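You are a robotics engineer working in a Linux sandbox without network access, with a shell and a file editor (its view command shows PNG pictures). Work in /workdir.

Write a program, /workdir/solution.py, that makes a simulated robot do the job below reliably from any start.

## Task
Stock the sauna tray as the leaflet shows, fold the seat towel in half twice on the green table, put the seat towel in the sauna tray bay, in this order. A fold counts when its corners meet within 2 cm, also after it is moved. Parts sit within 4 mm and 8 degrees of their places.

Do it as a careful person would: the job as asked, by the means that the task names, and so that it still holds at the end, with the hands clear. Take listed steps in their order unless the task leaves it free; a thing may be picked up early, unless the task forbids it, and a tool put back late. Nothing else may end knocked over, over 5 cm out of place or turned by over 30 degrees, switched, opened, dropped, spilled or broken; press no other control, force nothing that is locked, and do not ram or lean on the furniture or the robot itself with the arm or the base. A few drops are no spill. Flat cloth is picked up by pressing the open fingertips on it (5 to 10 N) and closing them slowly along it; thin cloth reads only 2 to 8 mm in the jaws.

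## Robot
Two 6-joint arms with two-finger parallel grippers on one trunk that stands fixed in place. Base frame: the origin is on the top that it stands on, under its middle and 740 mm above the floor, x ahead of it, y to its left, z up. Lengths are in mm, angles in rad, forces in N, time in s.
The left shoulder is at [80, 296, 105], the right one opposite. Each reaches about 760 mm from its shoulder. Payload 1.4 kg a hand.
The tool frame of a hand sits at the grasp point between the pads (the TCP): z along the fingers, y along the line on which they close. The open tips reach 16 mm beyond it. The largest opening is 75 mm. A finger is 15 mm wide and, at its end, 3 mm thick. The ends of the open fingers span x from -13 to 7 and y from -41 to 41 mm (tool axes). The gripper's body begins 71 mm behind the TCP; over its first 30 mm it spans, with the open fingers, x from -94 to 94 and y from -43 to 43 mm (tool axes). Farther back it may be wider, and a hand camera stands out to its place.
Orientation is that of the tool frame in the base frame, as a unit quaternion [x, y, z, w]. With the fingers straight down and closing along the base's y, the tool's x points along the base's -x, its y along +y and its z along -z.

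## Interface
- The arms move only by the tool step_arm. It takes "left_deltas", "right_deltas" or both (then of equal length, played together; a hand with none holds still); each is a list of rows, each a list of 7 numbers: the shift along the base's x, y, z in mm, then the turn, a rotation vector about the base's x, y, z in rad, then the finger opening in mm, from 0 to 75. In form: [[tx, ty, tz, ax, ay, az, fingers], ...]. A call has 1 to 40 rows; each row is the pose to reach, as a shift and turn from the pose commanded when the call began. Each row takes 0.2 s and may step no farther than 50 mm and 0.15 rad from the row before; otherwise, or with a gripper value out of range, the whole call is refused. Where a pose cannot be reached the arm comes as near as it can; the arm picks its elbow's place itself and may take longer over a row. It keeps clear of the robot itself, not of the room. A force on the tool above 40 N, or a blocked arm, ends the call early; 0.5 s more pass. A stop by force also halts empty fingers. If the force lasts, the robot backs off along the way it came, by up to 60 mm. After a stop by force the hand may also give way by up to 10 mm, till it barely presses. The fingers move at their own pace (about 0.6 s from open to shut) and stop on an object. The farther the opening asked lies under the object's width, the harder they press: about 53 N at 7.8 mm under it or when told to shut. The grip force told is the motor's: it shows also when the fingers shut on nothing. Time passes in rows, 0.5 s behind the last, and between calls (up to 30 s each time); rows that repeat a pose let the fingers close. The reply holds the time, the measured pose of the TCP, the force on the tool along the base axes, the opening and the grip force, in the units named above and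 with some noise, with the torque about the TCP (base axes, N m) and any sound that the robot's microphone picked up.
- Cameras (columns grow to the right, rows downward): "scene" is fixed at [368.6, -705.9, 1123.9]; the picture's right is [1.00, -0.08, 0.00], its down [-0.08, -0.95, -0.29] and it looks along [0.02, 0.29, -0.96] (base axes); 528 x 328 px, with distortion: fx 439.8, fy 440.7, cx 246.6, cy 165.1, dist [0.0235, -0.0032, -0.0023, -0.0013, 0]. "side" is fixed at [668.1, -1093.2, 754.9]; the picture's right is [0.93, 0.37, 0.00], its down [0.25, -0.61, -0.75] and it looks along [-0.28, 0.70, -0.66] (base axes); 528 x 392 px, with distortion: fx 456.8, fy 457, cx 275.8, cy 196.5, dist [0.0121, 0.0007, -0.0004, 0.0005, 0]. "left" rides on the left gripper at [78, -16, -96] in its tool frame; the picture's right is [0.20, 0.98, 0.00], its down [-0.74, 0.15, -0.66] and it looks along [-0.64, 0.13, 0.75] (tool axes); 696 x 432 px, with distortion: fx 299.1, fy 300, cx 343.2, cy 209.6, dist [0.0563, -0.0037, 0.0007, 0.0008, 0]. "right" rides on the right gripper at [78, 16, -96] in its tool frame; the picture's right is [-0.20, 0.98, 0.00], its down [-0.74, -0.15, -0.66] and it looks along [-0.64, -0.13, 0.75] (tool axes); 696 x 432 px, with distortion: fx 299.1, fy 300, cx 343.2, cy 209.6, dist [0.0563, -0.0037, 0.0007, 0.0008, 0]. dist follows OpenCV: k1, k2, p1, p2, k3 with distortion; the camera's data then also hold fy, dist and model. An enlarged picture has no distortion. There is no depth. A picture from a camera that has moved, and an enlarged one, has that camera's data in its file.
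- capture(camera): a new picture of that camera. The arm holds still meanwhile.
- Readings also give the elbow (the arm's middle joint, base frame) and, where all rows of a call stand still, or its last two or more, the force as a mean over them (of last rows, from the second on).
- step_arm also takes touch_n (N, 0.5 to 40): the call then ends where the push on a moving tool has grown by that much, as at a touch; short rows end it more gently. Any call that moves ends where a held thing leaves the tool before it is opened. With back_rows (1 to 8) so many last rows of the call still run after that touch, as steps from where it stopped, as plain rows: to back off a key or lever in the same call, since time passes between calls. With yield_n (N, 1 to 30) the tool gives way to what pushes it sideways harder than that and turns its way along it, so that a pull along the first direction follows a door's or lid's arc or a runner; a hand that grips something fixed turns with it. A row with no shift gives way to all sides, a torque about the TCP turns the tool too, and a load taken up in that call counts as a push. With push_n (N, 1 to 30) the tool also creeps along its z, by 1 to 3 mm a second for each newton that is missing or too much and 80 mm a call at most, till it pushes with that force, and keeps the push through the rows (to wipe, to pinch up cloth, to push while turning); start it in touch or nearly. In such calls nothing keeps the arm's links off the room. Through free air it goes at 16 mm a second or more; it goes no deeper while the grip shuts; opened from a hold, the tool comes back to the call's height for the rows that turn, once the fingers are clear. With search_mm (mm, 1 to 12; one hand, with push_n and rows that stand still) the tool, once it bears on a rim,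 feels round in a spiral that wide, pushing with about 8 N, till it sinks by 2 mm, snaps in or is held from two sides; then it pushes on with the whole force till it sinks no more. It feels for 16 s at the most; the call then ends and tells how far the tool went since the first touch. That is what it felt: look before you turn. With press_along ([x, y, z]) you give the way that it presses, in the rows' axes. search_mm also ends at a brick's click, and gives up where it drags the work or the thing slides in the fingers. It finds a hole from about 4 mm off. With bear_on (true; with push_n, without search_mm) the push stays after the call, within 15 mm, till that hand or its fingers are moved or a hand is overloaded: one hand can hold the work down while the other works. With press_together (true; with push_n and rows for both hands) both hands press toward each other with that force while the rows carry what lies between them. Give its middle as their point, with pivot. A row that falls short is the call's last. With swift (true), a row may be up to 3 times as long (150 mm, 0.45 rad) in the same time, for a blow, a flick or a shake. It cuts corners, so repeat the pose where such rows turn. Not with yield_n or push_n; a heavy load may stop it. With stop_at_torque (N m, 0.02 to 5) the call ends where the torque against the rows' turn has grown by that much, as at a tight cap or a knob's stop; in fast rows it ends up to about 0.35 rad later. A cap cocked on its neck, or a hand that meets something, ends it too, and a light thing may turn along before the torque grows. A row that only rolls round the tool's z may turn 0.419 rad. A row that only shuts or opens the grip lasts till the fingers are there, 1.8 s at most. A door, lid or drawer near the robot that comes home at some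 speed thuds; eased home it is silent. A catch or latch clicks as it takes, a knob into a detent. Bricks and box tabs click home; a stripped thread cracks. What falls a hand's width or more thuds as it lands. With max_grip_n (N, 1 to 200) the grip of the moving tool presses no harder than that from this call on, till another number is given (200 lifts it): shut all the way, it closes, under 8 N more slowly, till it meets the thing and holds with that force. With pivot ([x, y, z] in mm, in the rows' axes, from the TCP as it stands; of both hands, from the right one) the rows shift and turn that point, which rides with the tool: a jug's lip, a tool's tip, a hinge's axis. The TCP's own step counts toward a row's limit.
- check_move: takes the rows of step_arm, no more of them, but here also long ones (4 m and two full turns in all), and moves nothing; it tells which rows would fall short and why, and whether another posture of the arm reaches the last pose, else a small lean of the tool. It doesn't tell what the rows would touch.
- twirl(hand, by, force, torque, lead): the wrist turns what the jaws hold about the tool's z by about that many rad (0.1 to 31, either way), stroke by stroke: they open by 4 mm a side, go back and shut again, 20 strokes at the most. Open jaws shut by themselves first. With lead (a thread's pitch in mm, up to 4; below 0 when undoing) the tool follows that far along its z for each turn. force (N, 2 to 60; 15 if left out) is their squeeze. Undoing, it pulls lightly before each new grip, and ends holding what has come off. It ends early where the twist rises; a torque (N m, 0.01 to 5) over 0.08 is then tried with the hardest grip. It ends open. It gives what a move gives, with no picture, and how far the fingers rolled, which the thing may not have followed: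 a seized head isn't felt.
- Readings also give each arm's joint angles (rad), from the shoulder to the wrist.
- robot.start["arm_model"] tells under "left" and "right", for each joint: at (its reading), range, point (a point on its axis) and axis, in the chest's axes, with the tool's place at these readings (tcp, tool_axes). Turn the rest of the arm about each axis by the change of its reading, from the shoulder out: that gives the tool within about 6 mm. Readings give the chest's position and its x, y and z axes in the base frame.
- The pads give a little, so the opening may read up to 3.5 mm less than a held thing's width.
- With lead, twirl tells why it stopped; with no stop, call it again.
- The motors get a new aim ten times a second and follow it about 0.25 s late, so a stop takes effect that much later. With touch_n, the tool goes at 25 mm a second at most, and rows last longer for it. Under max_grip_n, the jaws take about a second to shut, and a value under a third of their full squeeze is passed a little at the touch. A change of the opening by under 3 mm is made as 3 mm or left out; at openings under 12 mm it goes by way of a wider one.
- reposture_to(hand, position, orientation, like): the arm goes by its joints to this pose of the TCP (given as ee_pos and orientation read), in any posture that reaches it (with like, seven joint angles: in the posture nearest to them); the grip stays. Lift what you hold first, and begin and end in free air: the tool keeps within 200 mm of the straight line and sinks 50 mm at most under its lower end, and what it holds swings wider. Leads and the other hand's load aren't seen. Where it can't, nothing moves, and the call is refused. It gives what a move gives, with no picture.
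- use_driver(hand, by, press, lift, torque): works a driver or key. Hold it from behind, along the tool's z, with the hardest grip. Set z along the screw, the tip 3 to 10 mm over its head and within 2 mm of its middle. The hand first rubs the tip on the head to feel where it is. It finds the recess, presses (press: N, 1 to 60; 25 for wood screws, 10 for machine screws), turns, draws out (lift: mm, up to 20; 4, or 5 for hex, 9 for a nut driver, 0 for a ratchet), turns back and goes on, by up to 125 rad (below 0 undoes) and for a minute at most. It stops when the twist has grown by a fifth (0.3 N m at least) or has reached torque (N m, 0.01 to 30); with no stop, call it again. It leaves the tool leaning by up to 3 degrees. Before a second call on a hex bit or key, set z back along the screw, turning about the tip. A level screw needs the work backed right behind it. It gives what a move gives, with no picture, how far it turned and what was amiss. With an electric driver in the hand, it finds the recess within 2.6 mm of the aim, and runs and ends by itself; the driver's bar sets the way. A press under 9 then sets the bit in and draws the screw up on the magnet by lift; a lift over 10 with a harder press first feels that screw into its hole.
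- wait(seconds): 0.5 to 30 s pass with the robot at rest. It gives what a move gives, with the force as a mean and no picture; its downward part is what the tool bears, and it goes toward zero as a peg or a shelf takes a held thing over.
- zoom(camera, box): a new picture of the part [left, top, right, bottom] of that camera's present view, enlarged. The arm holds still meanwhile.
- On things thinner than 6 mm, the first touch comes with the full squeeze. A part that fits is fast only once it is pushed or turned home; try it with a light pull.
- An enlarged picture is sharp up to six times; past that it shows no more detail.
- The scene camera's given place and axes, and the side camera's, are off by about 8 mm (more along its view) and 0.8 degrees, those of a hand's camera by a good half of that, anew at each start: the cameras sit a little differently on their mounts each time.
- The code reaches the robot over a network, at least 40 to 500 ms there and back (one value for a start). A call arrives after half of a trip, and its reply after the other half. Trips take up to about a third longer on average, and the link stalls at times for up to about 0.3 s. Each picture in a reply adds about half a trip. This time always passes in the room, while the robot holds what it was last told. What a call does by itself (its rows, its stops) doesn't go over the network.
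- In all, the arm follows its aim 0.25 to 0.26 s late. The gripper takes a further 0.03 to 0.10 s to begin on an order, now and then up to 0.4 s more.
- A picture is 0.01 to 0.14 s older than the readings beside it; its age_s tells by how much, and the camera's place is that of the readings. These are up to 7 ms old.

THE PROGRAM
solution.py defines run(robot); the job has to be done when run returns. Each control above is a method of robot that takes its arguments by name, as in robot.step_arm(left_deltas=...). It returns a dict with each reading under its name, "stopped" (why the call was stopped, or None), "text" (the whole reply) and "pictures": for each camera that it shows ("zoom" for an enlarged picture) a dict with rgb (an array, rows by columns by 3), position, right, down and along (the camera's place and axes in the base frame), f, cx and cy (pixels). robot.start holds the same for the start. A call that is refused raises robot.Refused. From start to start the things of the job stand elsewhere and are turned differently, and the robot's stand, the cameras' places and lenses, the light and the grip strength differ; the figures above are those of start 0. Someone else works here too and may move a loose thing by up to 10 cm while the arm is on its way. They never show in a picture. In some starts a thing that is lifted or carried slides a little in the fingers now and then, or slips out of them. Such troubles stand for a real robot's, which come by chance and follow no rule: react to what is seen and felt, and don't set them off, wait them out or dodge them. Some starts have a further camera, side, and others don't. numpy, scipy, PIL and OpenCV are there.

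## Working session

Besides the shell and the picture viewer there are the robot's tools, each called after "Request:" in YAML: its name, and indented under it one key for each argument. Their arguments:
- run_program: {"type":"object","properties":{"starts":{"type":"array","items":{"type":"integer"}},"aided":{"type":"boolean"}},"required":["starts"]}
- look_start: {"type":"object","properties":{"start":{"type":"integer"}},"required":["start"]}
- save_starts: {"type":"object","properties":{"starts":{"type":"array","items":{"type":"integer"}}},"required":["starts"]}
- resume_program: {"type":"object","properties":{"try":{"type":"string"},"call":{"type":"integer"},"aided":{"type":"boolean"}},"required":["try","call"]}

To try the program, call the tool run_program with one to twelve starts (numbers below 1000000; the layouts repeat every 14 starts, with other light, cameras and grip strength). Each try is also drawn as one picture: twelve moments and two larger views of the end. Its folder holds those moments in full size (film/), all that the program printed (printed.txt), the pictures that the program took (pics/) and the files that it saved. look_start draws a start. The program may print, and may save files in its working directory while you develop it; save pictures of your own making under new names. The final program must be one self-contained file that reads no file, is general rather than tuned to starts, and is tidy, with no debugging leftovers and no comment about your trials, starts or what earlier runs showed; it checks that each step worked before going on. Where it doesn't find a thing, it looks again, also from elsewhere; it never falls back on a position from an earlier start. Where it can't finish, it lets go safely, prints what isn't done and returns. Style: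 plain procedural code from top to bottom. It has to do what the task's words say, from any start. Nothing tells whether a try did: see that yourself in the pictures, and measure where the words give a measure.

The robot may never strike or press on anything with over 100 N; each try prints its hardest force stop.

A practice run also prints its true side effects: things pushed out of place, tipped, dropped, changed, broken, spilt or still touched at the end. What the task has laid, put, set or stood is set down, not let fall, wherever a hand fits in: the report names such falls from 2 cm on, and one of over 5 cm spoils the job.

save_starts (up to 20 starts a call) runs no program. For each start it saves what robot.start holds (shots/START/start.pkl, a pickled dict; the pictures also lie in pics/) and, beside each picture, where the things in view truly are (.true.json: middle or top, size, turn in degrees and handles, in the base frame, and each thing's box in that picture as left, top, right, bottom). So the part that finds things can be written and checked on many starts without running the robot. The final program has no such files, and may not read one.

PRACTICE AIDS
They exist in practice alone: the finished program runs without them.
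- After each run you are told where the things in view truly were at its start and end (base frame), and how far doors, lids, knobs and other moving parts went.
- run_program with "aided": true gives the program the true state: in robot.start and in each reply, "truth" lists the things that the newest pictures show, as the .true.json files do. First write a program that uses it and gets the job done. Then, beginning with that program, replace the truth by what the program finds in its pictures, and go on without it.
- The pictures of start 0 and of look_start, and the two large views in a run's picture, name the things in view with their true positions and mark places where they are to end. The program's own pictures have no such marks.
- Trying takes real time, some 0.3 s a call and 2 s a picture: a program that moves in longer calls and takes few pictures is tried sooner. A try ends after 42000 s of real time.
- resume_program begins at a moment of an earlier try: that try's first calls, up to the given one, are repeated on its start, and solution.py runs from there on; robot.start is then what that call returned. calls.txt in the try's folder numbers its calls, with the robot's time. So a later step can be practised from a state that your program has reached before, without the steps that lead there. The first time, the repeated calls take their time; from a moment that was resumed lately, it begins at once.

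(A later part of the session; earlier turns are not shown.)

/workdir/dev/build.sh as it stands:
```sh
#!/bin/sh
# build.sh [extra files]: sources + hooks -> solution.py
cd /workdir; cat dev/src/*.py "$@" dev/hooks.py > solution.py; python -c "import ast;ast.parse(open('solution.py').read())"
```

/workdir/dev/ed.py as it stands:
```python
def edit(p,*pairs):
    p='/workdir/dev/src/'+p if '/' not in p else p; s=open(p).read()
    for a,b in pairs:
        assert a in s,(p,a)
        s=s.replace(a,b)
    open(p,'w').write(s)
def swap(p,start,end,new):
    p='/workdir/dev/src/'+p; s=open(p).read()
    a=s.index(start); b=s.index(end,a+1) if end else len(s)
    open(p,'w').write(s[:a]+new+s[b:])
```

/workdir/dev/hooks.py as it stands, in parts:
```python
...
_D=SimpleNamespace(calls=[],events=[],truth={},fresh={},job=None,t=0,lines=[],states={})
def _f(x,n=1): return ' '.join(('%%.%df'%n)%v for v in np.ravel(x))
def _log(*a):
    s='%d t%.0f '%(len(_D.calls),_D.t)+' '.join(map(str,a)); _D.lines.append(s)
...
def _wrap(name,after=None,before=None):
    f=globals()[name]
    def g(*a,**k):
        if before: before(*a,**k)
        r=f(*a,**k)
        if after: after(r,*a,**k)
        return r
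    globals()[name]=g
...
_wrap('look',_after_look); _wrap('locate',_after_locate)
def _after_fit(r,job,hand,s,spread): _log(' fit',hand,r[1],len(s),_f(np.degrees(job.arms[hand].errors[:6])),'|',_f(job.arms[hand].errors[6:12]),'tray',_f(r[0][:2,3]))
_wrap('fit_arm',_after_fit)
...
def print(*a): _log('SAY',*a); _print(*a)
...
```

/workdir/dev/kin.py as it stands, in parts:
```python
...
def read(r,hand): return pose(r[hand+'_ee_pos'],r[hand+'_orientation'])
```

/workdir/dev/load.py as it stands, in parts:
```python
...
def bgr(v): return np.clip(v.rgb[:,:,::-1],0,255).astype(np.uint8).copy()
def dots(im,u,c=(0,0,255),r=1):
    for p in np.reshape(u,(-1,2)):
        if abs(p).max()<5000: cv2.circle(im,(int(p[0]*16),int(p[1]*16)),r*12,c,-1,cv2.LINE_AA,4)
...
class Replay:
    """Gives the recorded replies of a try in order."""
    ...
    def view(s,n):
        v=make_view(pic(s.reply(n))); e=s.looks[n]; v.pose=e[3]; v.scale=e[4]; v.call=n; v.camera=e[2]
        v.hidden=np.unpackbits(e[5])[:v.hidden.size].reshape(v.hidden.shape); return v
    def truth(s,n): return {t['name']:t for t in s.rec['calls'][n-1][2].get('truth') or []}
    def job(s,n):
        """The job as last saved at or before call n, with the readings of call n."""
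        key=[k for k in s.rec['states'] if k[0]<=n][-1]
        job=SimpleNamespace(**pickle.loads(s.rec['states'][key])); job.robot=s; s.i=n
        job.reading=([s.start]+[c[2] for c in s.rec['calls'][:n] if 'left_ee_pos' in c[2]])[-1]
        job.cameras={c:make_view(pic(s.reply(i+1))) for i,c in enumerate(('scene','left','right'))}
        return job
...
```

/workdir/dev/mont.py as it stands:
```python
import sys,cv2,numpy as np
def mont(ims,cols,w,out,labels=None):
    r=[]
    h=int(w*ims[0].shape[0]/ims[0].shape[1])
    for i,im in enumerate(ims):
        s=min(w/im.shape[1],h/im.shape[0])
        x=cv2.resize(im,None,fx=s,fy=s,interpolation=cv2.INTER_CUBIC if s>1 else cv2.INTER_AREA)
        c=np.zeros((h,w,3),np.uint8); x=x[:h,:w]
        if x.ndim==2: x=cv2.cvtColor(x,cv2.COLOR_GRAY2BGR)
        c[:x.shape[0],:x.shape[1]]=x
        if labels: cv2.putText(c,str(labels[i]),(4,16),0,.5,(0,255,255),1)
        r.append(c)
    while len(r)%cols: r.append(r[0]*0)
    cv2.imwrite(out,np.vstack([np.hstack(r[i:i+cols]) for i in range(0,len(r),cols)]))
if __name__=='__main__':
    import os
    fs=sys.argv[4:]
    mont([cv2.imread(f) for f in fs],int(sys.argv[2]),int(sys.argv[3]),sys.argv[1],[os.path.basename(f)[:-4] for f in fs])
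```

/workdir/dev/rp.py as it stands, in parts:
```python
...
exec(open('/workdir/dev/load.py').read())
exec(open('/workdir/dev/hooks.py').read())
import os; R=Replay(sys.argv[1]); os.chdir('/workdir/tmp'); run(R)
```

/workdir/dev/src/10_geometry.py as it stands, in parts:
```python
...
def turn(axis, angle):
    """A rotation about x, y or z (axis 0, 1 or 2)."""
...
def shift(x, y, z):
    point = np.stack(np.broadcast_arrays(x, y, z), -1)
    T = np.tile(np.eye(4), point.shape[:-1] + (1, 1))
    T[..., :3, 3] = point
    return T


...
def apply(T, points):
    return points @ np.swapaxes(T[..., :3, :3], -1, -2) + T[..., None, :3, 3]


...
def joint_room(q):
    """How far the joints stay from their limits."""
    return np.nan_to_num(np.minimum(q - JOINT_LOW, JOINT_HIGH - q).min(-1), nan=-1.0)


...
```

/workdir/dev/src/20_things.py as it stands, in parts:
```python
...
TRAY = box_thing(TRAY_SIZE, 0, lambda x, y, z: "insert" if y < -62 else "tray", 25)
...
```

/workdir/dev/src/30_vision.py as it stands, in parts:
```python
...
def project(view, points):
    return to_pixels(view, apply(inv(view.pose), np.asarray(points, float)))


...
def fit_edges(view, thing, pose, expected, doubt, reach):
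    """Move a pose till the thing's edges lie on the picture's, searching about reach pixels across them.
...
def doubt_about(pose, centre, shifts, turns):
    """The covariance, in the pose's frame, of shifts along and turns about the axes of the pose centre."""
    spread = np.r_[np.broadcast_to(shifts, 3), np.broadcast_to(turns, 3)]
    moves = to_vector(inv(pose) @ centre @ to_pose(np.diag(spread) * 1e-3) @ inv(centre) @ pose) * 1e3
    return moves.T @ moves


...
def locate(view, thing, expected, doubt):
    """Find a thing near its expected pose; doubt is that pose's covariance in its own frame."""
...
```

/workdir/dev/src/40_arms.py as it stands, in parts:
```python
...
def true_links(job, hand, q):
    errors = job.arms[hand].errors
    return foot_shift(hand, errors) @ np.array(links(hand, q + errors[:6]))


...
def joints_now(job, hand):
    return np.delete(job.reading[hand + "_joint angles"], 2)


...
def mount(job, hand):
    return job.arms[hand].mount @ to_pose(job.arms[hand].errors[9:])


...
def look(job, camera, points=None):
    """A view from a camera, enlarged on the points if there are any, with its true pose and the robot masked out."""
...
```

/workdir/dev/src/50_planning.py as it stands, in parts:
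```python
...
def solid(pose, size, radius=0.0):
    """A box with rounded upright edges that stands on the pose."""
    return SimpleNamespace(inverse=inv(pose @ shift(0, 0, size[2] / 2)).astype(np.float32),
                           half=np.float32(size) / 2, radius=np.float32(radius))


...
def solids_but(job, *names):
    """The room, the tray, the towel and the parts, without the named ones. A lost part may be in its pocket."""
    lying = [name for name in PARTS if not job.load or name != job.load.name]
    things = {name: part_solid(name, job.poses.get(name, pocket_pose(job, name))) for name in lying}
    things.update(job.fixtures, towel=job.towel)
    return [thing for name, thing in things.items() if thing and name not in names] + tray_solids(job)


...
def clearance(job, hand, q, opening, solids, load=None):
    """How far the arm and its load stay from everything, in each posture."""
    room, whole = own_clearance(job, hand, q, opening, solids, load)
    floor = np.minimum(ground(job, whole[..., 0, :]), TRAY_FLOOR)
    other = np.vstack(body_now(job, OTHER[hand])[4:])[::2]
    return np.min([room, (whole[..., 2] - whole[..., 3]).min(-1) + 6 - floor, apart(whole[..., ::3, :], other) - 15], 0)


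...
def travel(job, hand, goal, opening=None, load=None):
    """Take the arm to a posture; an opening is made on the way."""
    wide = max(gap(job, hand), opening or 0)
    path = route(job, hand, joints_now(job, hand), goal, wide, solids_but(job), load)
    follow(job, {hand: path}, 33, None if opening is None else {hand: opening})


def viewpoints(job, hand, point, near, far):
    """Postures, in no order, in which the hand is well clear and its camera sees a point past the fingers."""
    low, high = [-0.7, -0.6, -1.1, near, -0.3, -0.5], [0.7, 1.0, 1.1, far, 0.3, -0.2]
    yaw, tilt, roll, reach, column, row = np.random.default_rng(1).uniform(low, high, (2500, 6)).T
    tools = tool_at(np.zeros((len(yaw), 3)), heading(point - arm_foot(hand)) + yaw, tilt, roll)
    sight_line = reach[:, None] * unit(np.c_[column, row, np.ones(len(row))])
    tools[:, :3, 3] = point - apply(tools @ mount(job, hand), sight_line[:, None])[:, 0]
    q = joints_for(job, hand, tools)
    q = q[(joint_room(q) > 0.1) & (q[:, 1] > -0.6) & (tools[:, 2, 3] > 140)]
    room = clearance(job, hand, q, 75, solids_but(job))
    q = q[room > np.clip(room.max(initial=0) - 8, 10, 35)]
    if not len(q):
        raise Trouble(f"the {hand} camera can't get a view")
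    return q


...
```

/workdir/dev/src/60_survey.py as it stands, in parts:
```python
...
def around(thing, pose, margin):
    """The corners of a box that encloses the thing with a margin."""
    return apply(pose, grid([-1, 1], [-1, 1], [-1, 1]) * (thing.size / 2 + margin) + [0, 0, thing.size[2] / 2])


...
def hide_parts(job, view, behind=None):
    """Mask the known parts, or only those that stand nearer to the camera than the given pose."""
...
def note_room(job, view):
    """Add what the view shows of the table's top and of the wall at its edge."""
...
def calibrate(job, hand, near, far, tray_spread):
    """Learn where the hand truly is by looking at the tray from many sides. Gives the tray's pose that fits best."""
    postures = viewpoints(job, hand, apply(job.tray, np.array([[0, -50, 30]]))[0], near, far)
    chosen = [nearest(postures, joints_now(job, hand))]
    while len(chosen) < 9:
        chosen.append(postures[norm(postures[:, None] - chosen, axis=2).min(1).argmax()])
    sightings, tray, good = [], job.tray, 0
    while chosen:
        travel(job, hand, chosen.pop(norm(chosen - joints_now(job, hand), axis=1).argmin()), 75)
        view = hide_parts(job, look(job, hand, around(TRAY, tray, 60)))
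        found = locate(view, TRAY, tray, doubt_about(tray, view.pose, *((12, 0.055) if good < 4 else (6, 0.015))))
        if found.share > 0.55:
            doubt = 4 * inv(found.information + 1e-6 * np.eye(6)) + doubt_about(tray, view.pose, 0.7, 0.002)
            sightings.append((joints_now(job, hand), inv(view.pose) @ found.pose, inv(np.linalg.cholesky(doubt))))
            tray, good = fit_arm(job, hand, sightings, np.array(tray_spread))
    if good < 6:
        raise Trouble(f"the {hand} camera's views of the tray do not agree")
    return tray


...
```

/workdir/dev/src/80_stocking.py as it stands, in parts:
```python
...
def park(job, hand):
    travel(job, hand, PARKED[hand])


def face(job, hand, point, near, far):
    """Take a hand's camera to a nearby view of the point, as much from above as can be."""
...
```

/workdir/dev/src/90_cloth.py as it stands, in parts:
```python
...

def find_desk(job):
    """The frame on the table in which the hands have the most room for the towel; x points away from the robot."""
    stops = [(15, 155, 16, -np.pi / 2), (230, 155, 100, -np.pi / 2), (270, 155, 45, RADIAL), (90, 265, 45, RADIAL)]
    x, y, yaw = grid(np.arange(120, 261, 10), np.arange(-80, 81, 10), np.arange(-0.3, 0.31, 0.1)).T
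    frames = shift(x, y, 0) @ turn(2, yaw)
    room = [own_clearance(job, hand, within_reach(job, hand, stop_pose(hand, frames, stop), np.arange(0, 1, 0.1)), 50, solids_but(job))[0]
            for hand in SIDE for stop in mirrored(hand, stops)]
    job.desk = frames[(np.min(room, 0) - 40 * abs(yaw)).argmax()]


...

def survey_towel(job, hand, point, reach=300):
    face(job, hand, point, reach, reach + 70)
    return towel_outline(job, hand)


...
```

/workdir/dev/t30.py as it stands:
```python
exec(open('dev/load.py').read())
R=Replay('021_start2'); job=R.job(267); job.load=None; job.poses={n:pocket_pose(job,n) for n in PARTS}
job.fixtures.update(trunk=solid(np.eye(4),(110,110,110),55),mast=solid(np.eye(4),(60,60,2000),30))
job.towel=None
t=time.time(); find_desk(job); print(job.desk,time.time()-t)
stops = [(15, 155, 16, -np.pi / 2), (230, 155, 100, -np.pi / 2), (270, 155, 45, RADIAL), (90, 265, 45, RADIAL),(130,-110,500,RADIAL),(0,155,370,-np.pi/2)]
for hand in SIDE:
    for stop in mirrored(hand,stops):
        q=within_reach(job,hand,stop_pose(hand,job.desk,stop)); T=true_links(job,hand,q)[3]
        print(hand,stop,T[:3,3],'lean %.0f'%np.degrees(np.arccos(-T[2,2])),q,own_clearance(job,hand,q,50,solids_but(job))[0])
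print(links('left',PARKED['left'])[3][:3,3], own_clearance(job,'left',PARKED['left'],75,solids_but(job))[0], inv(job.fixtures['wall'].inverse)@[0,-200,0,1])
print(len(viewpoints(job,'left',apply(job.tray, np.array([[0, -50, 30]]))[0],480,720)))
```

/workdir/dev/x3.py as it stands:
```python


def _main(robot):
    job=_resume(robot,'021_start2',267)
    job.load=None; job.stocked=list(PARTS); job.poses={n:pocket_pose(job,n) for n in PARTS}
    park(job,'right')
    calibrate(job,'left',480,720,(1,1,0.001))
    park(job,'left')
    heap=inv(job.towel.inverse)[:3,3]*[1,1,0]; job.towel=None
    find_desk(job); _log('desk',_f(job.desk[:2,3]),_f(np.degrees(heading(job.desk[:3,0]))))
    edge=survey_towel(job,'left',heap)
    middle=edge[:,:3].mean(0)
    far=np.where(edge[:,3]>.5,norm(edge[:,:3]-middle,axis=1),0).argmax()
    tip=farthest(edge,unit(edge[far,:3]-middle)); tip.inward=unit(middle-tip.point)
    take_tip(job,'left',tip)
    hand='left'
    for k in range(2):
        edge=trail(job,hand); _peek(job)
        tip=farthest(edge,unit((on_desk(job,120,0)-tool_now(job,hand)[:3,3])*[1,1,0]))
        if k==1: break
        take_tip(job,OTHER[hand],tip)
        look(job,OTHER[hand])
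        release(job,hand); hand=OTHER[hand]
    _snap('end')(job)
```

```bash
cd /workdir && python - <<'EOF'
exec(open('/workdir/dev/ed.py').read())
edit('90_cloth.py',
('''def find_desk(job):
    """The frame on the table in which the hands have the most room for the towel; x points away from the robot."""
''','''def prepare_desk(job):
    """Look round the table in front of the robot, learn the left arm's errors, and choose where to work."""
    for point in ((330, 0, 0), (250, 150, 0)):
        face(job, "right", np.array(point), 420, 520)
        note_room(job, look(job, "right"))
    park(job, "right")
    calibrate(job, "left", 480, 720, (1, 1, 0.001))
    job.heap, job.towel = inv(job.towel.inverse)[:3, 3] * [1, 1, 0], None
    find_desk(job)


def find_desk(job):
    """The frame on the table in which the hands have the most room for the towel; x points away from the robot."""
'''))
edit('/workdir/dev/x3.py',("""    park(job,'right')
    calibrate(job,'left',480,720,(1,1,0.001))
    park(job,'left')
    heap=inv(job.towel.inverse)[:3,3]*[1,1,0]; job.towel=None
    find_desk(job); _log""","""    prepare_desk(job); heap=job.heap; _log('wall',_f((inv(job.fixtures['wall'].inverse)@[0,-200,0,1])[:2]),_f(job.fixtures['wall'].inverse[1,:2],3),_f(job.table,0))
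    _log"""))
edit('/workdir/dev/t30.py',("job.towel=None","job.towel=None; job.fixtures['wall']=solid(shift(332,332,-100)@turn(2,-np.pi/4)@shift(0,200,0),(4000,400,2000))"))
EOF
python dev/t30.py; sh dev/build.sh dev/x3.py
```

```text
[[  1.  -0.   0. 180.]
 [  0.   1.   0. -80.]
 [  0.   0.   1.   0.]
 [  0.   0.   0.   1.]] 0.5688972473144531
left [ 15.   155.    16.    -1.57] [195.  75.  16.] lean 0 [ 1.11  0.2   2.05  0.89  1.57 -0.47] 88.3154471764496
left [230.   155.   100.    -1.57] [410.  75. 100.] lean 1 [ 0.66  0.68  1.01  1.43  1.57 -0.91] 41.37275437821799
left [270. 155.  45.  nan] [450.  75.  45.] lean 1 [0.52 0.98 0.69 1.45 1.57 0.  ] 30.910308837890625
left [ 90. 265.  45.  nan] [270. 185.  45.] lean 0 [0.5  0.1  2.05 1.   1.57 0.  ] 67.49774789254843
left [ 130. -110.  500.   nan] [ 310. -190.  500.] lean 95 [ 1.1   0.41  0.63  0.44  1.57 -0.  ] 52.034877199511165
left [  0.   155.   370.    -1.57] [180.  75. 370.] lean 47 [ 1.21 -0.25  1.13  1.44  1.66 -0.4 ] 38.30019631050759
right [  15.   -155.     16.      1.57] [ 195. -235.   16.] lean 0 [ 0.69 -0.3   2.51  0.92  1.57 -0.91] 32.642908403580236
right [ 230.   -155.    100.      1.57] [ 410. -235.  100.] lean 0 [ 0.31  0.36  1.48  1.29  1.57 -1.29] 98.22495460319915
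right [ 270. -155.   45.   nan] [ 450. -235.   45.] lean 0 [ 0.17  0.69  1.21  1.24  1.57 -0.03] 51.53440856933594
right [  90. -265.   45.   nan] [ 270. -345.   45.] lean 0 [-0.21 -0.01  2.14  1.    1.57 -0.02] 44.60634651430631
right [130. 110. 500.  nan] [310.  30. 500.] lean 81 [ 0.93  0.12  0.67  0.93  1.58 -0.03] 67.1739484770125
right [   0.   -155.    370.      1.57] [ 180. -235.  370.] lean 46 [ 1.41 -0.47  1.17  1.87  2.18 -0.37] -134.8245437055632
[166.28 200.81 285.37] 74.03205501021313 [332. 332. 900.   1.]
97
```

```bash
cd /workdir && python - <<'EOF'
exec(open('/workdir/dev/ed.py').read())
edit('90_cloth.py',("stops = [(15, 155, 16, -np.pi / 2), (230,","stops = [(15, 155, 16, -np.pi / 2), (40, 155, 365, -np.pi / 2), (230,"),("np.arange(0, 1, 0.1)), 50","np.arange(0, 1.5, 0.1)), 50"))
edit('/workdir/dev/t30.py',("(0,155,370","(40,155,365"))
EOF
python dev/t30.py | cut -c1-130; sh dev/build.sh dev/x3.py
```

```text
[[  1.  -0.   0. 180.]
 [  0.   1.   0. -80.]
 [  0.   0.   1.   0.]
 [  0.   0.   0.   1.]] 0.6570658683776855
left [ 15.   155.    16.    -1.57] [195.  75.  16.] lean 0 [ 1.11  0.2   2.05  0.89  1.57 -0.47] 88.3154471764496
left [230.   155.   100.    -1.57] [410.  75. 100.] lean 1 [ 0.66  0.68  1.01  1.43  1.57 -0.91] 41.37275437821799
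left [270. 155.  45.  nan] [450.  75.  45.] lean 1 [0.52 0.98 0.69 1.45 1.57 0.  ] 30.910308837890625
left [ 90. 265.  45.  nan] [270. 185.  45.] lean 0 [0.5  0.1  2.05 1.   1.57 0.  ] 67.49774789254843
left [ 130. -110.  500.   nan] [ 310. -190.  500.] lean 95 [ 1.1   0.41  0.63  0.44  1.57 -0.  ] 52.034877199511165
left [ 40.   155.   365.    -1.57] [220.  75. 365.] lean 45 [ 1.09 -0.17  1.09  1.45  1.67 -0.52] 36.23941927464429
right [  15.   -155.     16.      1.57] [ 195. -235.   16.] lean 0 [ 0.69 -0.3   2.51  0.92  1.57 -0.91] 32.642908403580236
right [ 230.   -155.    100.      1.57] [ 410. -235.  100.] lean 0 [ 0.31  0.36  1.48  1.29  1.57 -1.29] 98.22495460319915
right [ 270. -155.   45.   nan] [ 450. -235.   45.] lean 0 [ 0.17  0.69  1.21  1.24  1.57 -0.03] 51.53440856933594
right [  90. -265.   45.   nan] [ 270. -345.   45.] lean 0 [-0.21 -0.01  2.14  1.    1.57 -0.02] 44.60634651430631
right [130. 110. 500.  nan] [310.  30. 500.] lean 81 [ 0.93  0.12  0.67  0.93  1.58 -0.03] 67.1739484770125
right [  40.   -155.    365.      1.57] [ 220. -235.  365.] lean 58 [ 1.22 -0.66  1.52  1.45  2.26 -0.69] 35.56820057384318
[166.28 200.81 285.37] 74.03205501021313 [332. 332. 900.   1.]
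97
```

Request:
resume_program:
  try: "021_start2"
  call: 267
  aided: true

```text
start 2: the program ran to its end; ended at 510 s after 29 calls; force stops 0; side effects: none; picture: runs/022_start2/film.png
truly, at the start (base frame, mm): tar shampoo bottle middle [453.0, -198.0, 57.0], turned -25.0 degrees; lotion bottle middle [154.0, -330.0, 52.0], turned 131.0 degrees; birch scent bottle middle [250.0, -316.0, 49.0], turned -47.0 degrees; sauna honey bottle middle [179.0, -428.0, 40.0], turned -138.0 degrees; tar soap bar middle [300.0, -375.0, 35.0], turned 103.0 degrees; sauna sand timer middle [482.0, -267.0, 9.0], turned -44.0 degrees; nail brush middle [354.0, -253.0, 43.0], turned -136.0 degrees; pumice stone middle [242.0, -461.0, 38.0], turned 78.0 degrees; seat towel middle [217.0, -139.0, 21.0], its own corners [[182.0, -137.0, 3.0], [99.0, -172.0, 3.0], [236.0, -263.0, 3.0], [270.0, 8.0, 3.0]], 29% lying open; green table top [375.0, -191.0, 0.0], turned -45.0 degrees; sauna tray bay top [541.0, -463.0, 5.0], turned -45.0 degrees; sauna tray middle [502.0, -502.0, 15.0], turned -45.0 degrees
truly, at the end (base frame, mm): tar shampoo bottle middle [466.0, -675.0, 63.0], turned -69.0 degrees; lotion bottle middle [330.0, -537.0, 58.0], turned 11.0 degrees; birch scent bottle middle [420.0, -629.0, 55.0], turned 147.0 degrees; sauna honey bottle middle [378.0, -584.0, 46.0], turned 117.0 degrees; tar soap bar middle [504.0, -628.0, 41.0], turned 135.0 degrees; sauna sand timer middle [458.0, -583.0, 71.0], turned -45.0 degrees; nail brush middle [418.0, -540.0, 49.0], turned -45.0 degrees; pumice stone middle [372.0, -497.0, 44.0], turned 134.0 degrees; seat towel middle [217.0, -139.0, 21.0], its own corners [[182.0, -137.0, 3.0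], [99.0, -172.0, 3.0], [236.0, -263.0, 3.0], [270.0, 8.0, 3.0]], 29% lying open; green table top [375.0, -191.0, 0.0], turned -45.0 degrees; sauna tray bay top [541.0, -463.0, 5.0], turned -45.0 degrees
<run_path>.Trouble: the left camera's views of the tray do not agree
296 t509 END cpu 3 8
```

```bash
cd /workdir; grep -v "  step" runs/022_start2/log.txt | cut -c1-200; tail -2 runs/022_start2/calls.txt; cat dev/ov.py; python dev/ov.py 022_start2 4 400 $(grep locate runs/022_start2/log.txt | awk '{print $1}' | head -8)
```

```text
278 t483 CALIBRATE left
280 t486   locate 280 left tray col 0.35 share 0.53 moved 32.6 -18.6 65.1 | -2.1 -5.8 -0.6 
282 t490   locate 282 left tray col 0.27 share 0.36 moved 25.2 -22.5 63.9 | -2.9 -5.1 -0.4 
284 t492   locate 284 left tray col 0.31 share 0.65 moved 13.7 -15.3 71.1 | -1.6 -5.1 -0.8 
284 t492  fit left 1 1 0.5 0.5 0.3 4.0 2.5 -0.1 | -2.5 -0.3 -3.4 -3.3 -1.5 6.8 tray 502.8 -501.6
286 t495   locate 286 left tray col 0.27 share 0.25 moved 45.4 63.3 -4.7 | 2.6 -1.8 6.3 
288 t498   locate 288 left tray col 0.32 share 0.40 moved -5.1 14.8 -18.9 | 1.0 -0.3 0.4 
290 t500   locate 290 left tray col 0.49 share 0.38 moved 16.7 19.0 -18.3 | 0.5 3.6 1.6 
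292 t504   locate 292 left tray col 0.41 share 0.57 moved 2.2 13.5 10.6 | -1.4 -0.4 -1.8 err 12.1 8.7 10.6
292 t504  fit left 1 2 0.8 1.8 0.3 3.1 2.9 0.0 | -6.2 -5.7 -2.4 -5.7 -4.2 -3.7 tray 503.0 -501.2
294 t507   locate 294 left tray col 0.44 share 0.73 moved 24.1 7.1 -4.8 | 0.4 -0.5 0.8 
294 t507  fit left 1 3 1.3 1.2 0.5 3.5 3.0 0.3 | -8.3 -4.7 0.8 -3.2 -5.5 -5.2 tray 503.2 -501.3
296 t509   locate 296 left tray col 0.08 share 0.29 moved 3.6 84.9 -64.4 | 0.9 5.7 4.2 
296 t509 CRASH <run_path>.Trouble: the left camera's views of the tray do not agree < 1035, in calibrate < 1677, in prepare_desk < 1802, in _main < 1923, in run < Traceback (most recent call last):
296 t509 END cpu 3 8
295 509.4 s step_arm
296 509.6 s zoom
# ov.py run cols width n n n ...
exec(open('/workdir/dev/load.py').read())
R=Replay(sys.argv[1]);ns=list(map(int,sys.argv[4:]))
mont([R.overlay(n) for n in ns],int(sys.argv[2]),int(sys.argv[3]),'/workdir/tmp/m.png',ns)
```

View /workdir/tmp/m.png

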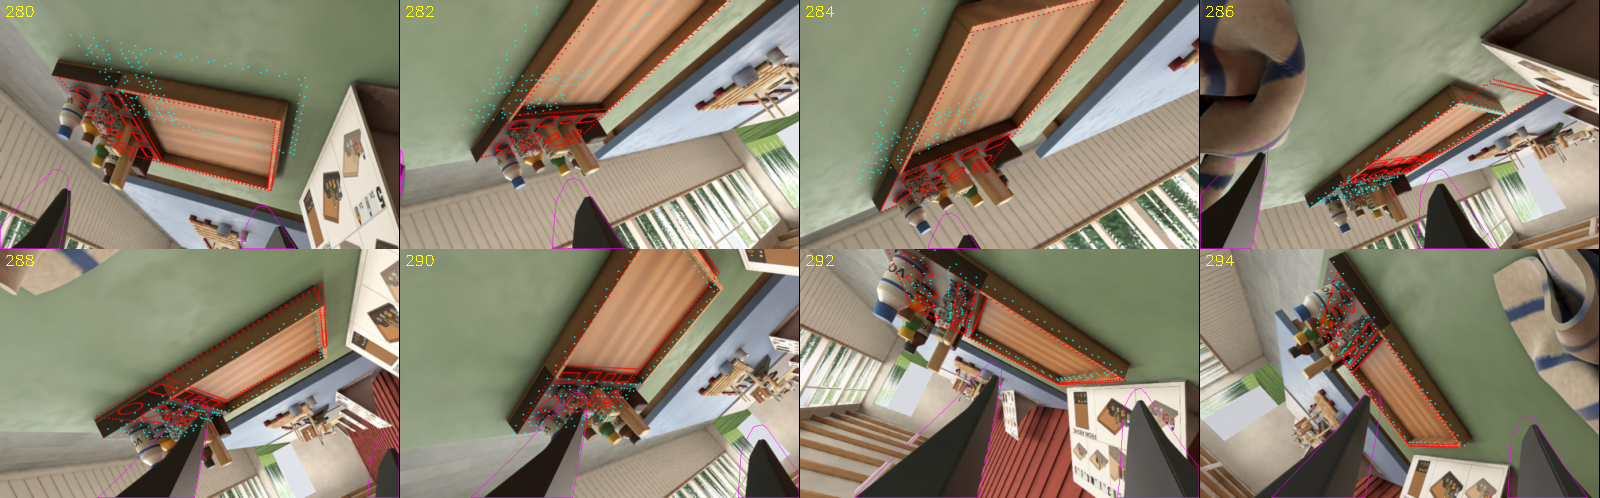

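```bash
cd /workdir && cat > dev/t30.py <<'EOF'
exec(open('dev/load.py').read())
R=Replay('022_start2'); key=[k for k in R.rec['states'] if k[1]=='calibrate'][-1]
job=SimpleNamespace(**pickle.loads(R.rec['states'][key])); job.reading=[c[2] for c in R.rec['calls'][:key[0]] if 'left_ee_pos' in c[2]][-1]
print(inv(job.fixtures['wall'].inverse)@[0,-200,0,1],job.fixtures['wall'].inverse[1,:2],job.table.round().tolist())
point=apply(job.tray, np.array([[-40, 0, 30]]))[0]
rng=np.random.default_rng(0)
q=rng.uniform([0.8,0.0,0.55,-0.5,0.6,-2],[1.4,1.2,1.8,1.5,2.6,2],(60000,6))
cam=true_links(job,'left',q)[3]@mount(job,'left'); loc=apply(inv(cam),point[None])[:,0]
ok=(loc[:,2]>0)&(abs(loc[:,0]/loc[:,2])<0.6)&(loc[:,1]/loc[:,2]>-0.45)&(loc[:,1]/loc[:,2]<-0.1)&(true_links(job,'left',q)[3][:,2,3]>140)
q,cam=q[ok],cam[ok]; d=cam[:,:3,3]-point; el=np.degrees(np.arcsin(d[:,2]/norm(d,axis=1)))
room=clearance(job,'left',q,75,solids_but(job)); print(ok.sum(),(room>30).sum())
for e in (20,25,30,35,40):
    k=(el>e)&(room>30); print(e,k.sum(),q[k].min(0,initial=9),q[k].max(0,initial=-9),norm(d[k],axis=1).mean())
for near,far in ((380,620),(420,600),(480,720)):
    q=viewpoints(job,'left',point,near,far); d=(true_links(job,'left',q)[3]@mount(job,'left'))[:,:3,3]-point
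    print(len(q),np.sort(np.degrees(np.arcsin(d[:,2]/norm(d,axis=1))))[::-1][:30:3])
EOF
python dev/t30.py
```

```text
[436.88 242.42 900.     1.  ] [0.75 0.66] [[1073.0, -401.0], [204.0, 509.0], [191.0, 520.0], [185.0, 522.0], [182.0, 519.0], [-24.0, 370.0], [-47.0, 347.0], [-92.0, 303.0], [-94.0, 301.0], [-95.0, 299.0], [-94.0, 287.0], [-94.0, 285.0], [89.0, -398.0], [98.0, -410.0], [133.0, -445.0], [533.0, -848.0], [535.0, -850.0], [576.0, -888.0], [582.0, -893.0], [583.0, -894.0], [587.0, -894.0], [590.0, -891.0], [608.0, -875.0], [620.0, -863.0], [626.0, -858.0], [697.0, -789.0], [754.0, -733.0], [810.0, -678.0], [995.0, -488.0], [1032.0, -450.0], [1070.0, -411.0], [1072.0, -405.0]]
2395 2075
20 1762 [ 0.8   0.    0.58 -0.5   0.66 -1.98] [1.4  1.18 1.8  1.46 2.55 1.98] 574.251232863789
25 1341 [ 0.8   0.    0.58 -0.5   0.68 -1.98] [1.4  1.18 1.8  1.46 2.55 1.98] 584.9279693143822
30 858 [ 0.8   0.    0.58 -0.5   0.72 -1.98] [1.4  1.18 1.8  1.46 2.47 1.98] 592.8791482630364
35 484 [ 0.8   0.    0.58 -0.38  0.72 -1.98] [1.4  1.15 1.77 1.46 2.39 1.98] 605.9769226296332
40 196 [ 0.81  0.    0.58 -0.36  0.87 -1.98] [1.39 1.07 1.6  1.38 2.39 1.98] 617.6256191805016
104 [30.92 29.43 27.63 26.94 26.18 25.04 24.58 24.16 23.7  22.91]
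118 [30.92 29.26 27.03 26.72 25.99 25.34 24.68 24.18 23.81 23.22]
142 [30.51 29.83 29.16 28.19 27.88 27.2  26.91 26.42 26.18 25.85]
```

```bash
cd /workdir && python - <<'EOF'
exec(open('/workdir/dev/ed.py').read())
edit('50_planning.py',
('def viewpoints(job, hand, point, near, far):\n    """Postures, in no order, in which the hand is well clear and its camera sees a point past the fingers."""',
 'def viewpoints(job, hand, point, near, far, steep=False):\n    """Postures, in no order, in which the hand is well clear and its camera sees a point past the fingers."""'),
('''    yaw, tilt, roll, reach, column, row = np.random.default_rng(1).uniform(low, high, (2500, 6)).T
''','''    if steep:
        low, high = [-0.7, -0.6, -1.9, near, -0.55, -0.45], [0.7, 1.2, 1.9, far, 0.55, -0.2]
    yaw, tilt, roll, reach, column, row = np.random.default_rng(1).uniform(low, high, (12000 if steep else 2500, 6)).T
'''),
('''    q = q[(joint_room(q) > 0.1) & (q[:, 1] > -0.6) & (tools[:, 2, 3] > 140)]
''','''    slope = ((tools @ mount(job, hand))[:, 2, 3] - point[2]) / reach
    usable = (joint_room(q) > 0.1) & (q[:, 1] > -0.6) & (tools[:, 2, 3] > 140)
    q = q[usable][np.argsort(-slope[usable])[:200 if steep else None]]
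'''))
edit('60_survey.py',
('''    postures = viewpoints(job, hand, apply(job.tray, np.array([[0, -50, 30]]))[0], near, far)
''','''    postures = viewpoints(job, hand, apply(job.tray, np.array([[0, -50, 30]]))[0], near, far, hand == "left")
'''),
('''        view = hide_parts(job, look(job, hand, around(TRAY, tray, 60)))
        found = locate(view, TRAY, tray, doubt_about(tray, view.pose, *((12, 0.055) if good < 4 else (6, 0.015))))
        if found.share > 0.55:
            doubt = 4 * inv(found.information + 1e-6 * np.eye(6)) + doubt_about(tray, view.pose, 0.7, 0.002)
            sightings.append((joints_now(job, hand), inv(view.pose) @ found.pose, inv(np.linalg.cholesky(doubt))))
''','''        view = look(job, hand, around(TRAY, tray, 60 if good > 3 else far / 6))
        found = locate(hide_parts(job, view), TRAY, tray, doubt_about(tray, view.pose, *((12, 0.055) if good < 4 else (6, 0.015))))
        view.pose = tray @ inv(found.pose) @ view.pose
        pose, information, share = fit_edges(hide_parts(job, view), TRAY, tray, tray, doubt_about(tray, view.pose, 10, 0.02), 4)
        if share > 0.55:
            doubt = 4 * inv(information + 1e-6 * np.eye(6)) + doubt_about(tray, view.pose, 0.7, 0.002)
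            sightings.append((joints_now(job, hand), inv(view.pose) @ pose, inv(np.linalg.cholesky(doubt))))
'''))
edit('/workdir/dev/t30.py',("for near,far in ((380,620),(420,600),(480,720)):\n    q=viewpoints(job,'left',point,near,far)","for near,far in ((480,720),(520,680)):\n    q=viewpoints(job,'left',point,near,far,True)"),("[::-1][:30:3]","[::-1][::20]"))
edit('/workdir/dev/hooks.py',("def _after_fit(r,job,hand,s,spread): _log(' fit'","_wrap('fit_edges',lambda r,view,thing,*a: setattr(_D,'share',r[2]))\ndef _after_fit(r,job,hand,s,spread): _log(' fit','share %.2f'%_D.share"))
EOF
python dev/t30.py | tail -2;  python dev/ov.py 022_start2 2 696 $(python - <<'EOF'
exec(open('/workdir/dev/load.py').read())
print(*[n for n,e in Replay('022_start2').looks.items() if e[2]=='right'])
EOF
); sh dev/build.sh dev/x3.py
```

```text
155 [42.74 37.87 34.37 32.52 30.28 29.03 27.92 27.03]
169 [42.74 38.08 34.65 32.78 30.78 29.67 28.53 27.77 26.98]
```

View /workdir/tmp/m.png

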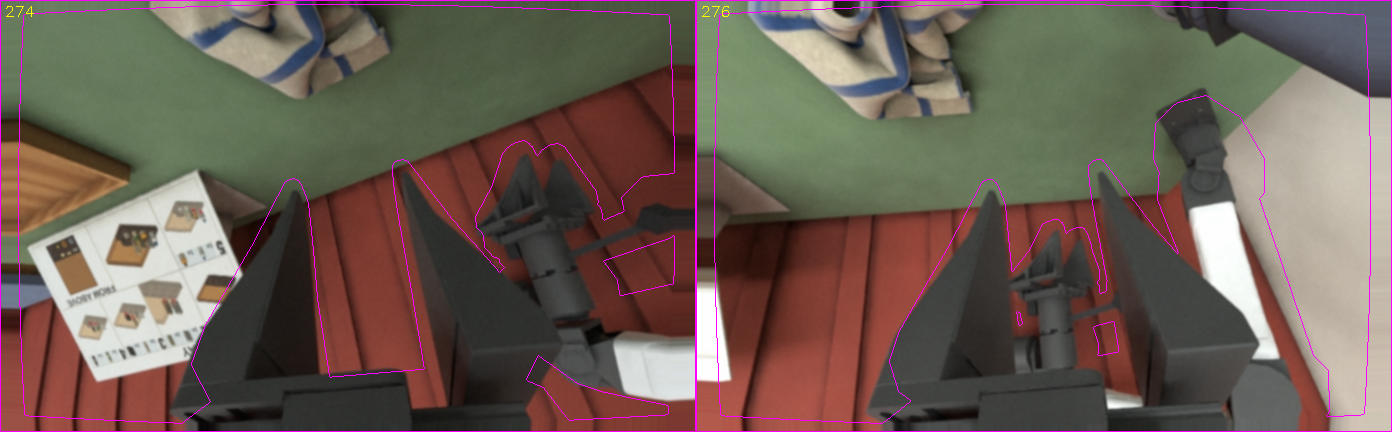

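```bash
cd /workdir && cat > dev/t31.py <<'EOF'
exec(open('dev/load.py').read())
R=Replay('022_start2')
ims=[]
for n in (274,276):
    v=R.view(n); im=bgr(v); t=R.truth(n)['seat towel']
    dots(im,project(v,np.array(t['own_corners'])),(0,0,255),2)
    u=np.linspace(-240,1040,60); P=np.c_[.7071*(u+470),.7071*(470-u),0*u]; dots(im,project(v,P),(0,255,255),2)
    print(v.pose[:3,3],R.rec['calls'][n-2][2]['right_joint angles']); ims.append(im)
mont(ims,2,696,'tmp/m.png')
EOF
python dev/t31.py
```

```text
[  91.71 -193.42  288.54] [0.84, -0.403, 0.0, 1.693, 1.347, 1.581, 0.262]
[  55.8  -200.44  289.84] [1.253, -0.38, 0.0, 1.674, 1.386, 1.571, 0.147]
```

View /workdir/tmp/m.png

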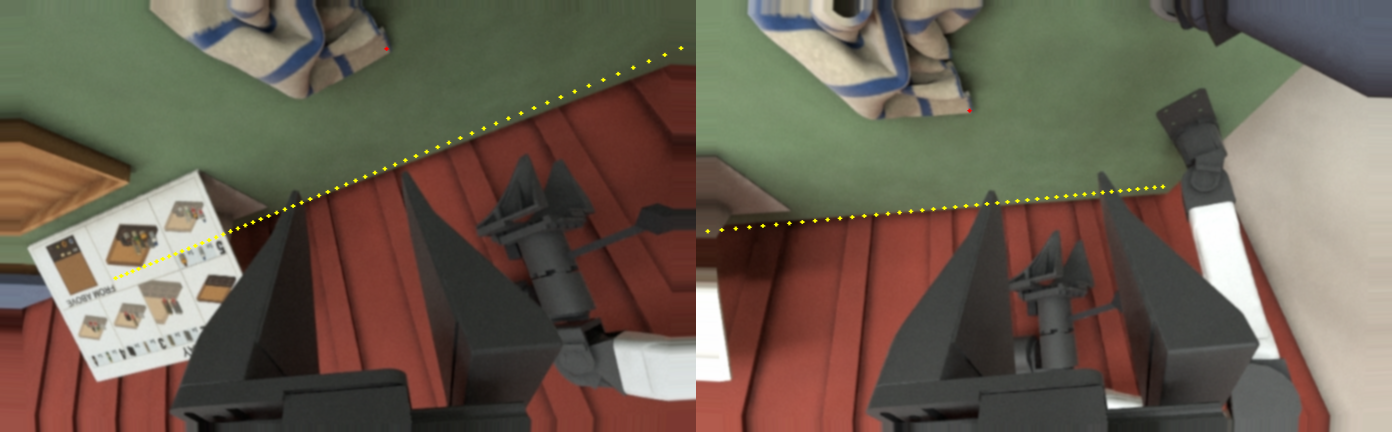

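```bash
cd /workdir && python - <<'EOF'
exec(open('/workdir/dev/ed.py').read())
edit('90_cloth.py',
('''    for point in ((330, 0, 0), (250, 150, 0)):
        face(job, "right", np.array(point), 420, 520)
        note_room(job, look(job, "right"))
    park(job, "right")
    calibrate(job, "left", 480, 720, (1, 1, 0.001))
''','''    overlook(job, "right", np.array([300, 120, 0]), 420)
    note_room(job, look(job, "right"))
    park(job, "right")
    calibrate(job, "left", 500, 700, (1, 1, 0.001))
    overlook(job, "left", np.array([300, 120, 0]), 350)
    note_room(job, look(job, "left"))
'''),
('''def prepare_desk(job):''','''def overlook(job, hand, point, reach):
    """Take a hand's camera to a view of the point from well above."""
    postures = viewpoints(job, hand, point, reach - 40, reach + 40, True)[:60]
    effort = abs(postures - joints_now(job, hand)).sum(1) + 2 * abs(postures[:, 4] - np.pi / 2) + job.rng.uniform(0, 0.6, len(postures))
    travel(job, hand, postures[effort.argmin()])


def prepare_desk(job):'''),
('''def survey_towel(job, hand, point, reach=300):
    face(job, hand, point, reach, reach + 70)
''','''def survey_towel(job, hand, point, reach=350):
    overlook(job, hand, point, reach)
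'''))
EOF
sh dev/build.sh dev/x3.py
```

```text
(no output)
```

Request:
resume_program:
  try: "021_start2"
  call: 267
  aided: true

```text
start 2: the program ran to its end; ended at 515 s after 29 calls; force stops 0; side effects: none; picture: runs/023_start2/film.png
truly, at the start (base frame, mm): tar shampoo bottle middle [453.0, -198.0, 57.0], turned -25.0 degrees; lotion bottle middle [154.0, -330.0, 52.0], turned 131.0 degrees; birch scent bottle middle [250.0, -316.0, 49.0], turned -47.0 degrees; sauna honey bottle middle [179.0, -428.0, 40.0], turned -138.0 degrees; tar soap bar middle [300.0, -375.0, 35.0], turned 103.0 degrees; sauna sand timer middle [482.0, -267.0, 9.0], turned -44.0 degrees; nail brush middle [354.0, -253.0, 43.0], turned -136.0 degrees; pumice stone middle [242.0, -461.0, 38.0], turned 78.0 degrees; seat towel middle [217.0, -139.0, 21.0], its own corners [[182.0, -137.0, 3.0], [99.0, -172.0, 3.0], [236.0, -263.0, 3.0], [270.0, 8.0, 3.0]], 29% lying open; green table top [375.0, -191.0, 0.0], turned -45.0 degrees; sauna tray bay top [541.0, -463.0, 5.0], turned -45.0 degrees; sauna tray middle [502.0, -502.0, 15.0], turned -45.0 degrees
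truly, at the end (base frame, mm): tar shampoo bottle middle [466.0, -675.0, 63.0], turned -69.0 degrees; lotion bottle middle [330.0, -537.0, 58.0], turned 11.0 degrees; birch scent bottle middle [420.0, -629.0, 55.0], turned 147.0 degrees; sauna honey bottle middle [378.0, -584.0, 46.0], turned 117.0 degrees; tar soap bar middle [504.0, -628.0, 41.0], turned 135.0 degrees; sauna sand timer middle [458.0, -583.0, 71.0], turned -45.0 degrees; nail brush middle [418.0, -540.0, 49.0], turned -45.0 degrees; pumice stone middle [372.0, -497.0, 44.0], turned 134.0 degrees; seat towel middle [217.0, -139.0, 21.0], its own corners [[182.0, -137.0, 3.0], [99.0, -172.0, 3.0], [236.0, -263.0, 3.0], [270.0, 8.0, 3.0]], 29% lying open; green table top [375.0, -191.0, 0.0], turned -45.0 degrees; sauna tray bay top [541.0, -463.0, 5.0], turned -45.0 degrees; leaflet middle [753.0, -277.0, 133.0], turned -45.0 degrees
<run_path>.Trouble: the left camera's views of the tray do not agree
296 t515 END cpu 4 8
```

```bash
cd /workdir; grep -v "  step" runs/023_start2/log.txt | cut -c1-220
```

```text
277 t482 CALIBRATE left
279 t486   locate 279 left tray col 0.30 share 0.42 moved 24.6 31.0 56.7 | -2.5 -4.2 1.9 
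281 t489   locate 281 left tray col 0.45 share 0.50 moved 31.8 -6.9 34.4 | -1.9 -1.6 0.6 err 18.2 -26.4 34.4
281 t489  fit share 0.58 left 1 1 0.7 -0.0 -0.0 2.3 0.8 -1.7 | -5.3 6.3 -8.1 9.2 -4.8 -15.7 tray 503.0 -502.0
283 t492   locate 283 left tray col 0.45 share 0.32 moved -1.3 6.1 -12.5 | 7.7 -0.3 -2.6 
285 t495   locate 285 left tray col 0.45 share 0.42 moved 10.5 1.6 1.1 | -0.1 1.3 1.0 err 9.8 -6.5 1.1
287 t498   locate 287 left tray col 0.44 share 0.44 moved 5.5 -15.1 20.1 | -1.1 -3.3 -0.9 
290 t505   locate 290 left tray col 0.34 share 0.26 moved 26.3 57.6 22.2 | 1.2 -3.2 4.3 
292 t508   locate 292 left tray col 0.47 share 0.26 moved 37.0 57.2 -7.2 | 1.4 0.8 4.6 
294 t511   locate 294 left tray col 0.40 share 0.34 moved 28.7 36.3 -3.3 | 3.1 -1.4 0.7 
294 t511  fit share 0.69 left 1 2 2.1 -0.1 -0.0 2.7 0.7 1.1 | -8.3 6.4 -3.9 9.3 3.9 -8.1 tray 503.2 -502.0
296 t515   locate 296 left tray col 0.26 share 0.38 moved 32.7 39.3 -1.9 | 2.3 -2.3 3.0 
296 t515  fit share 0.83 left 1 3 2.3 -1.0 -1.1 4.8 0.5 0.3 | -12.4 9.1 -3.8 7.8 0.9 4.2 tray 503.4 -502.2
296 t515 CRASH <run_path>.Trouble: the left camera's views of the tray do not agree < 1041, in calibrate < 1689, in prepare_desk < 1816, in _main < 1938, in run < Traceback (most recent call last):
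296 t515 END cpu 4 8
```

```bash
cd /workdir; python dev/ov.py 023_start2 3 530 $(grep locate runs/023_start2/log.txt | awk '{print $1}' | head -9)
```

```text
(no output)
```

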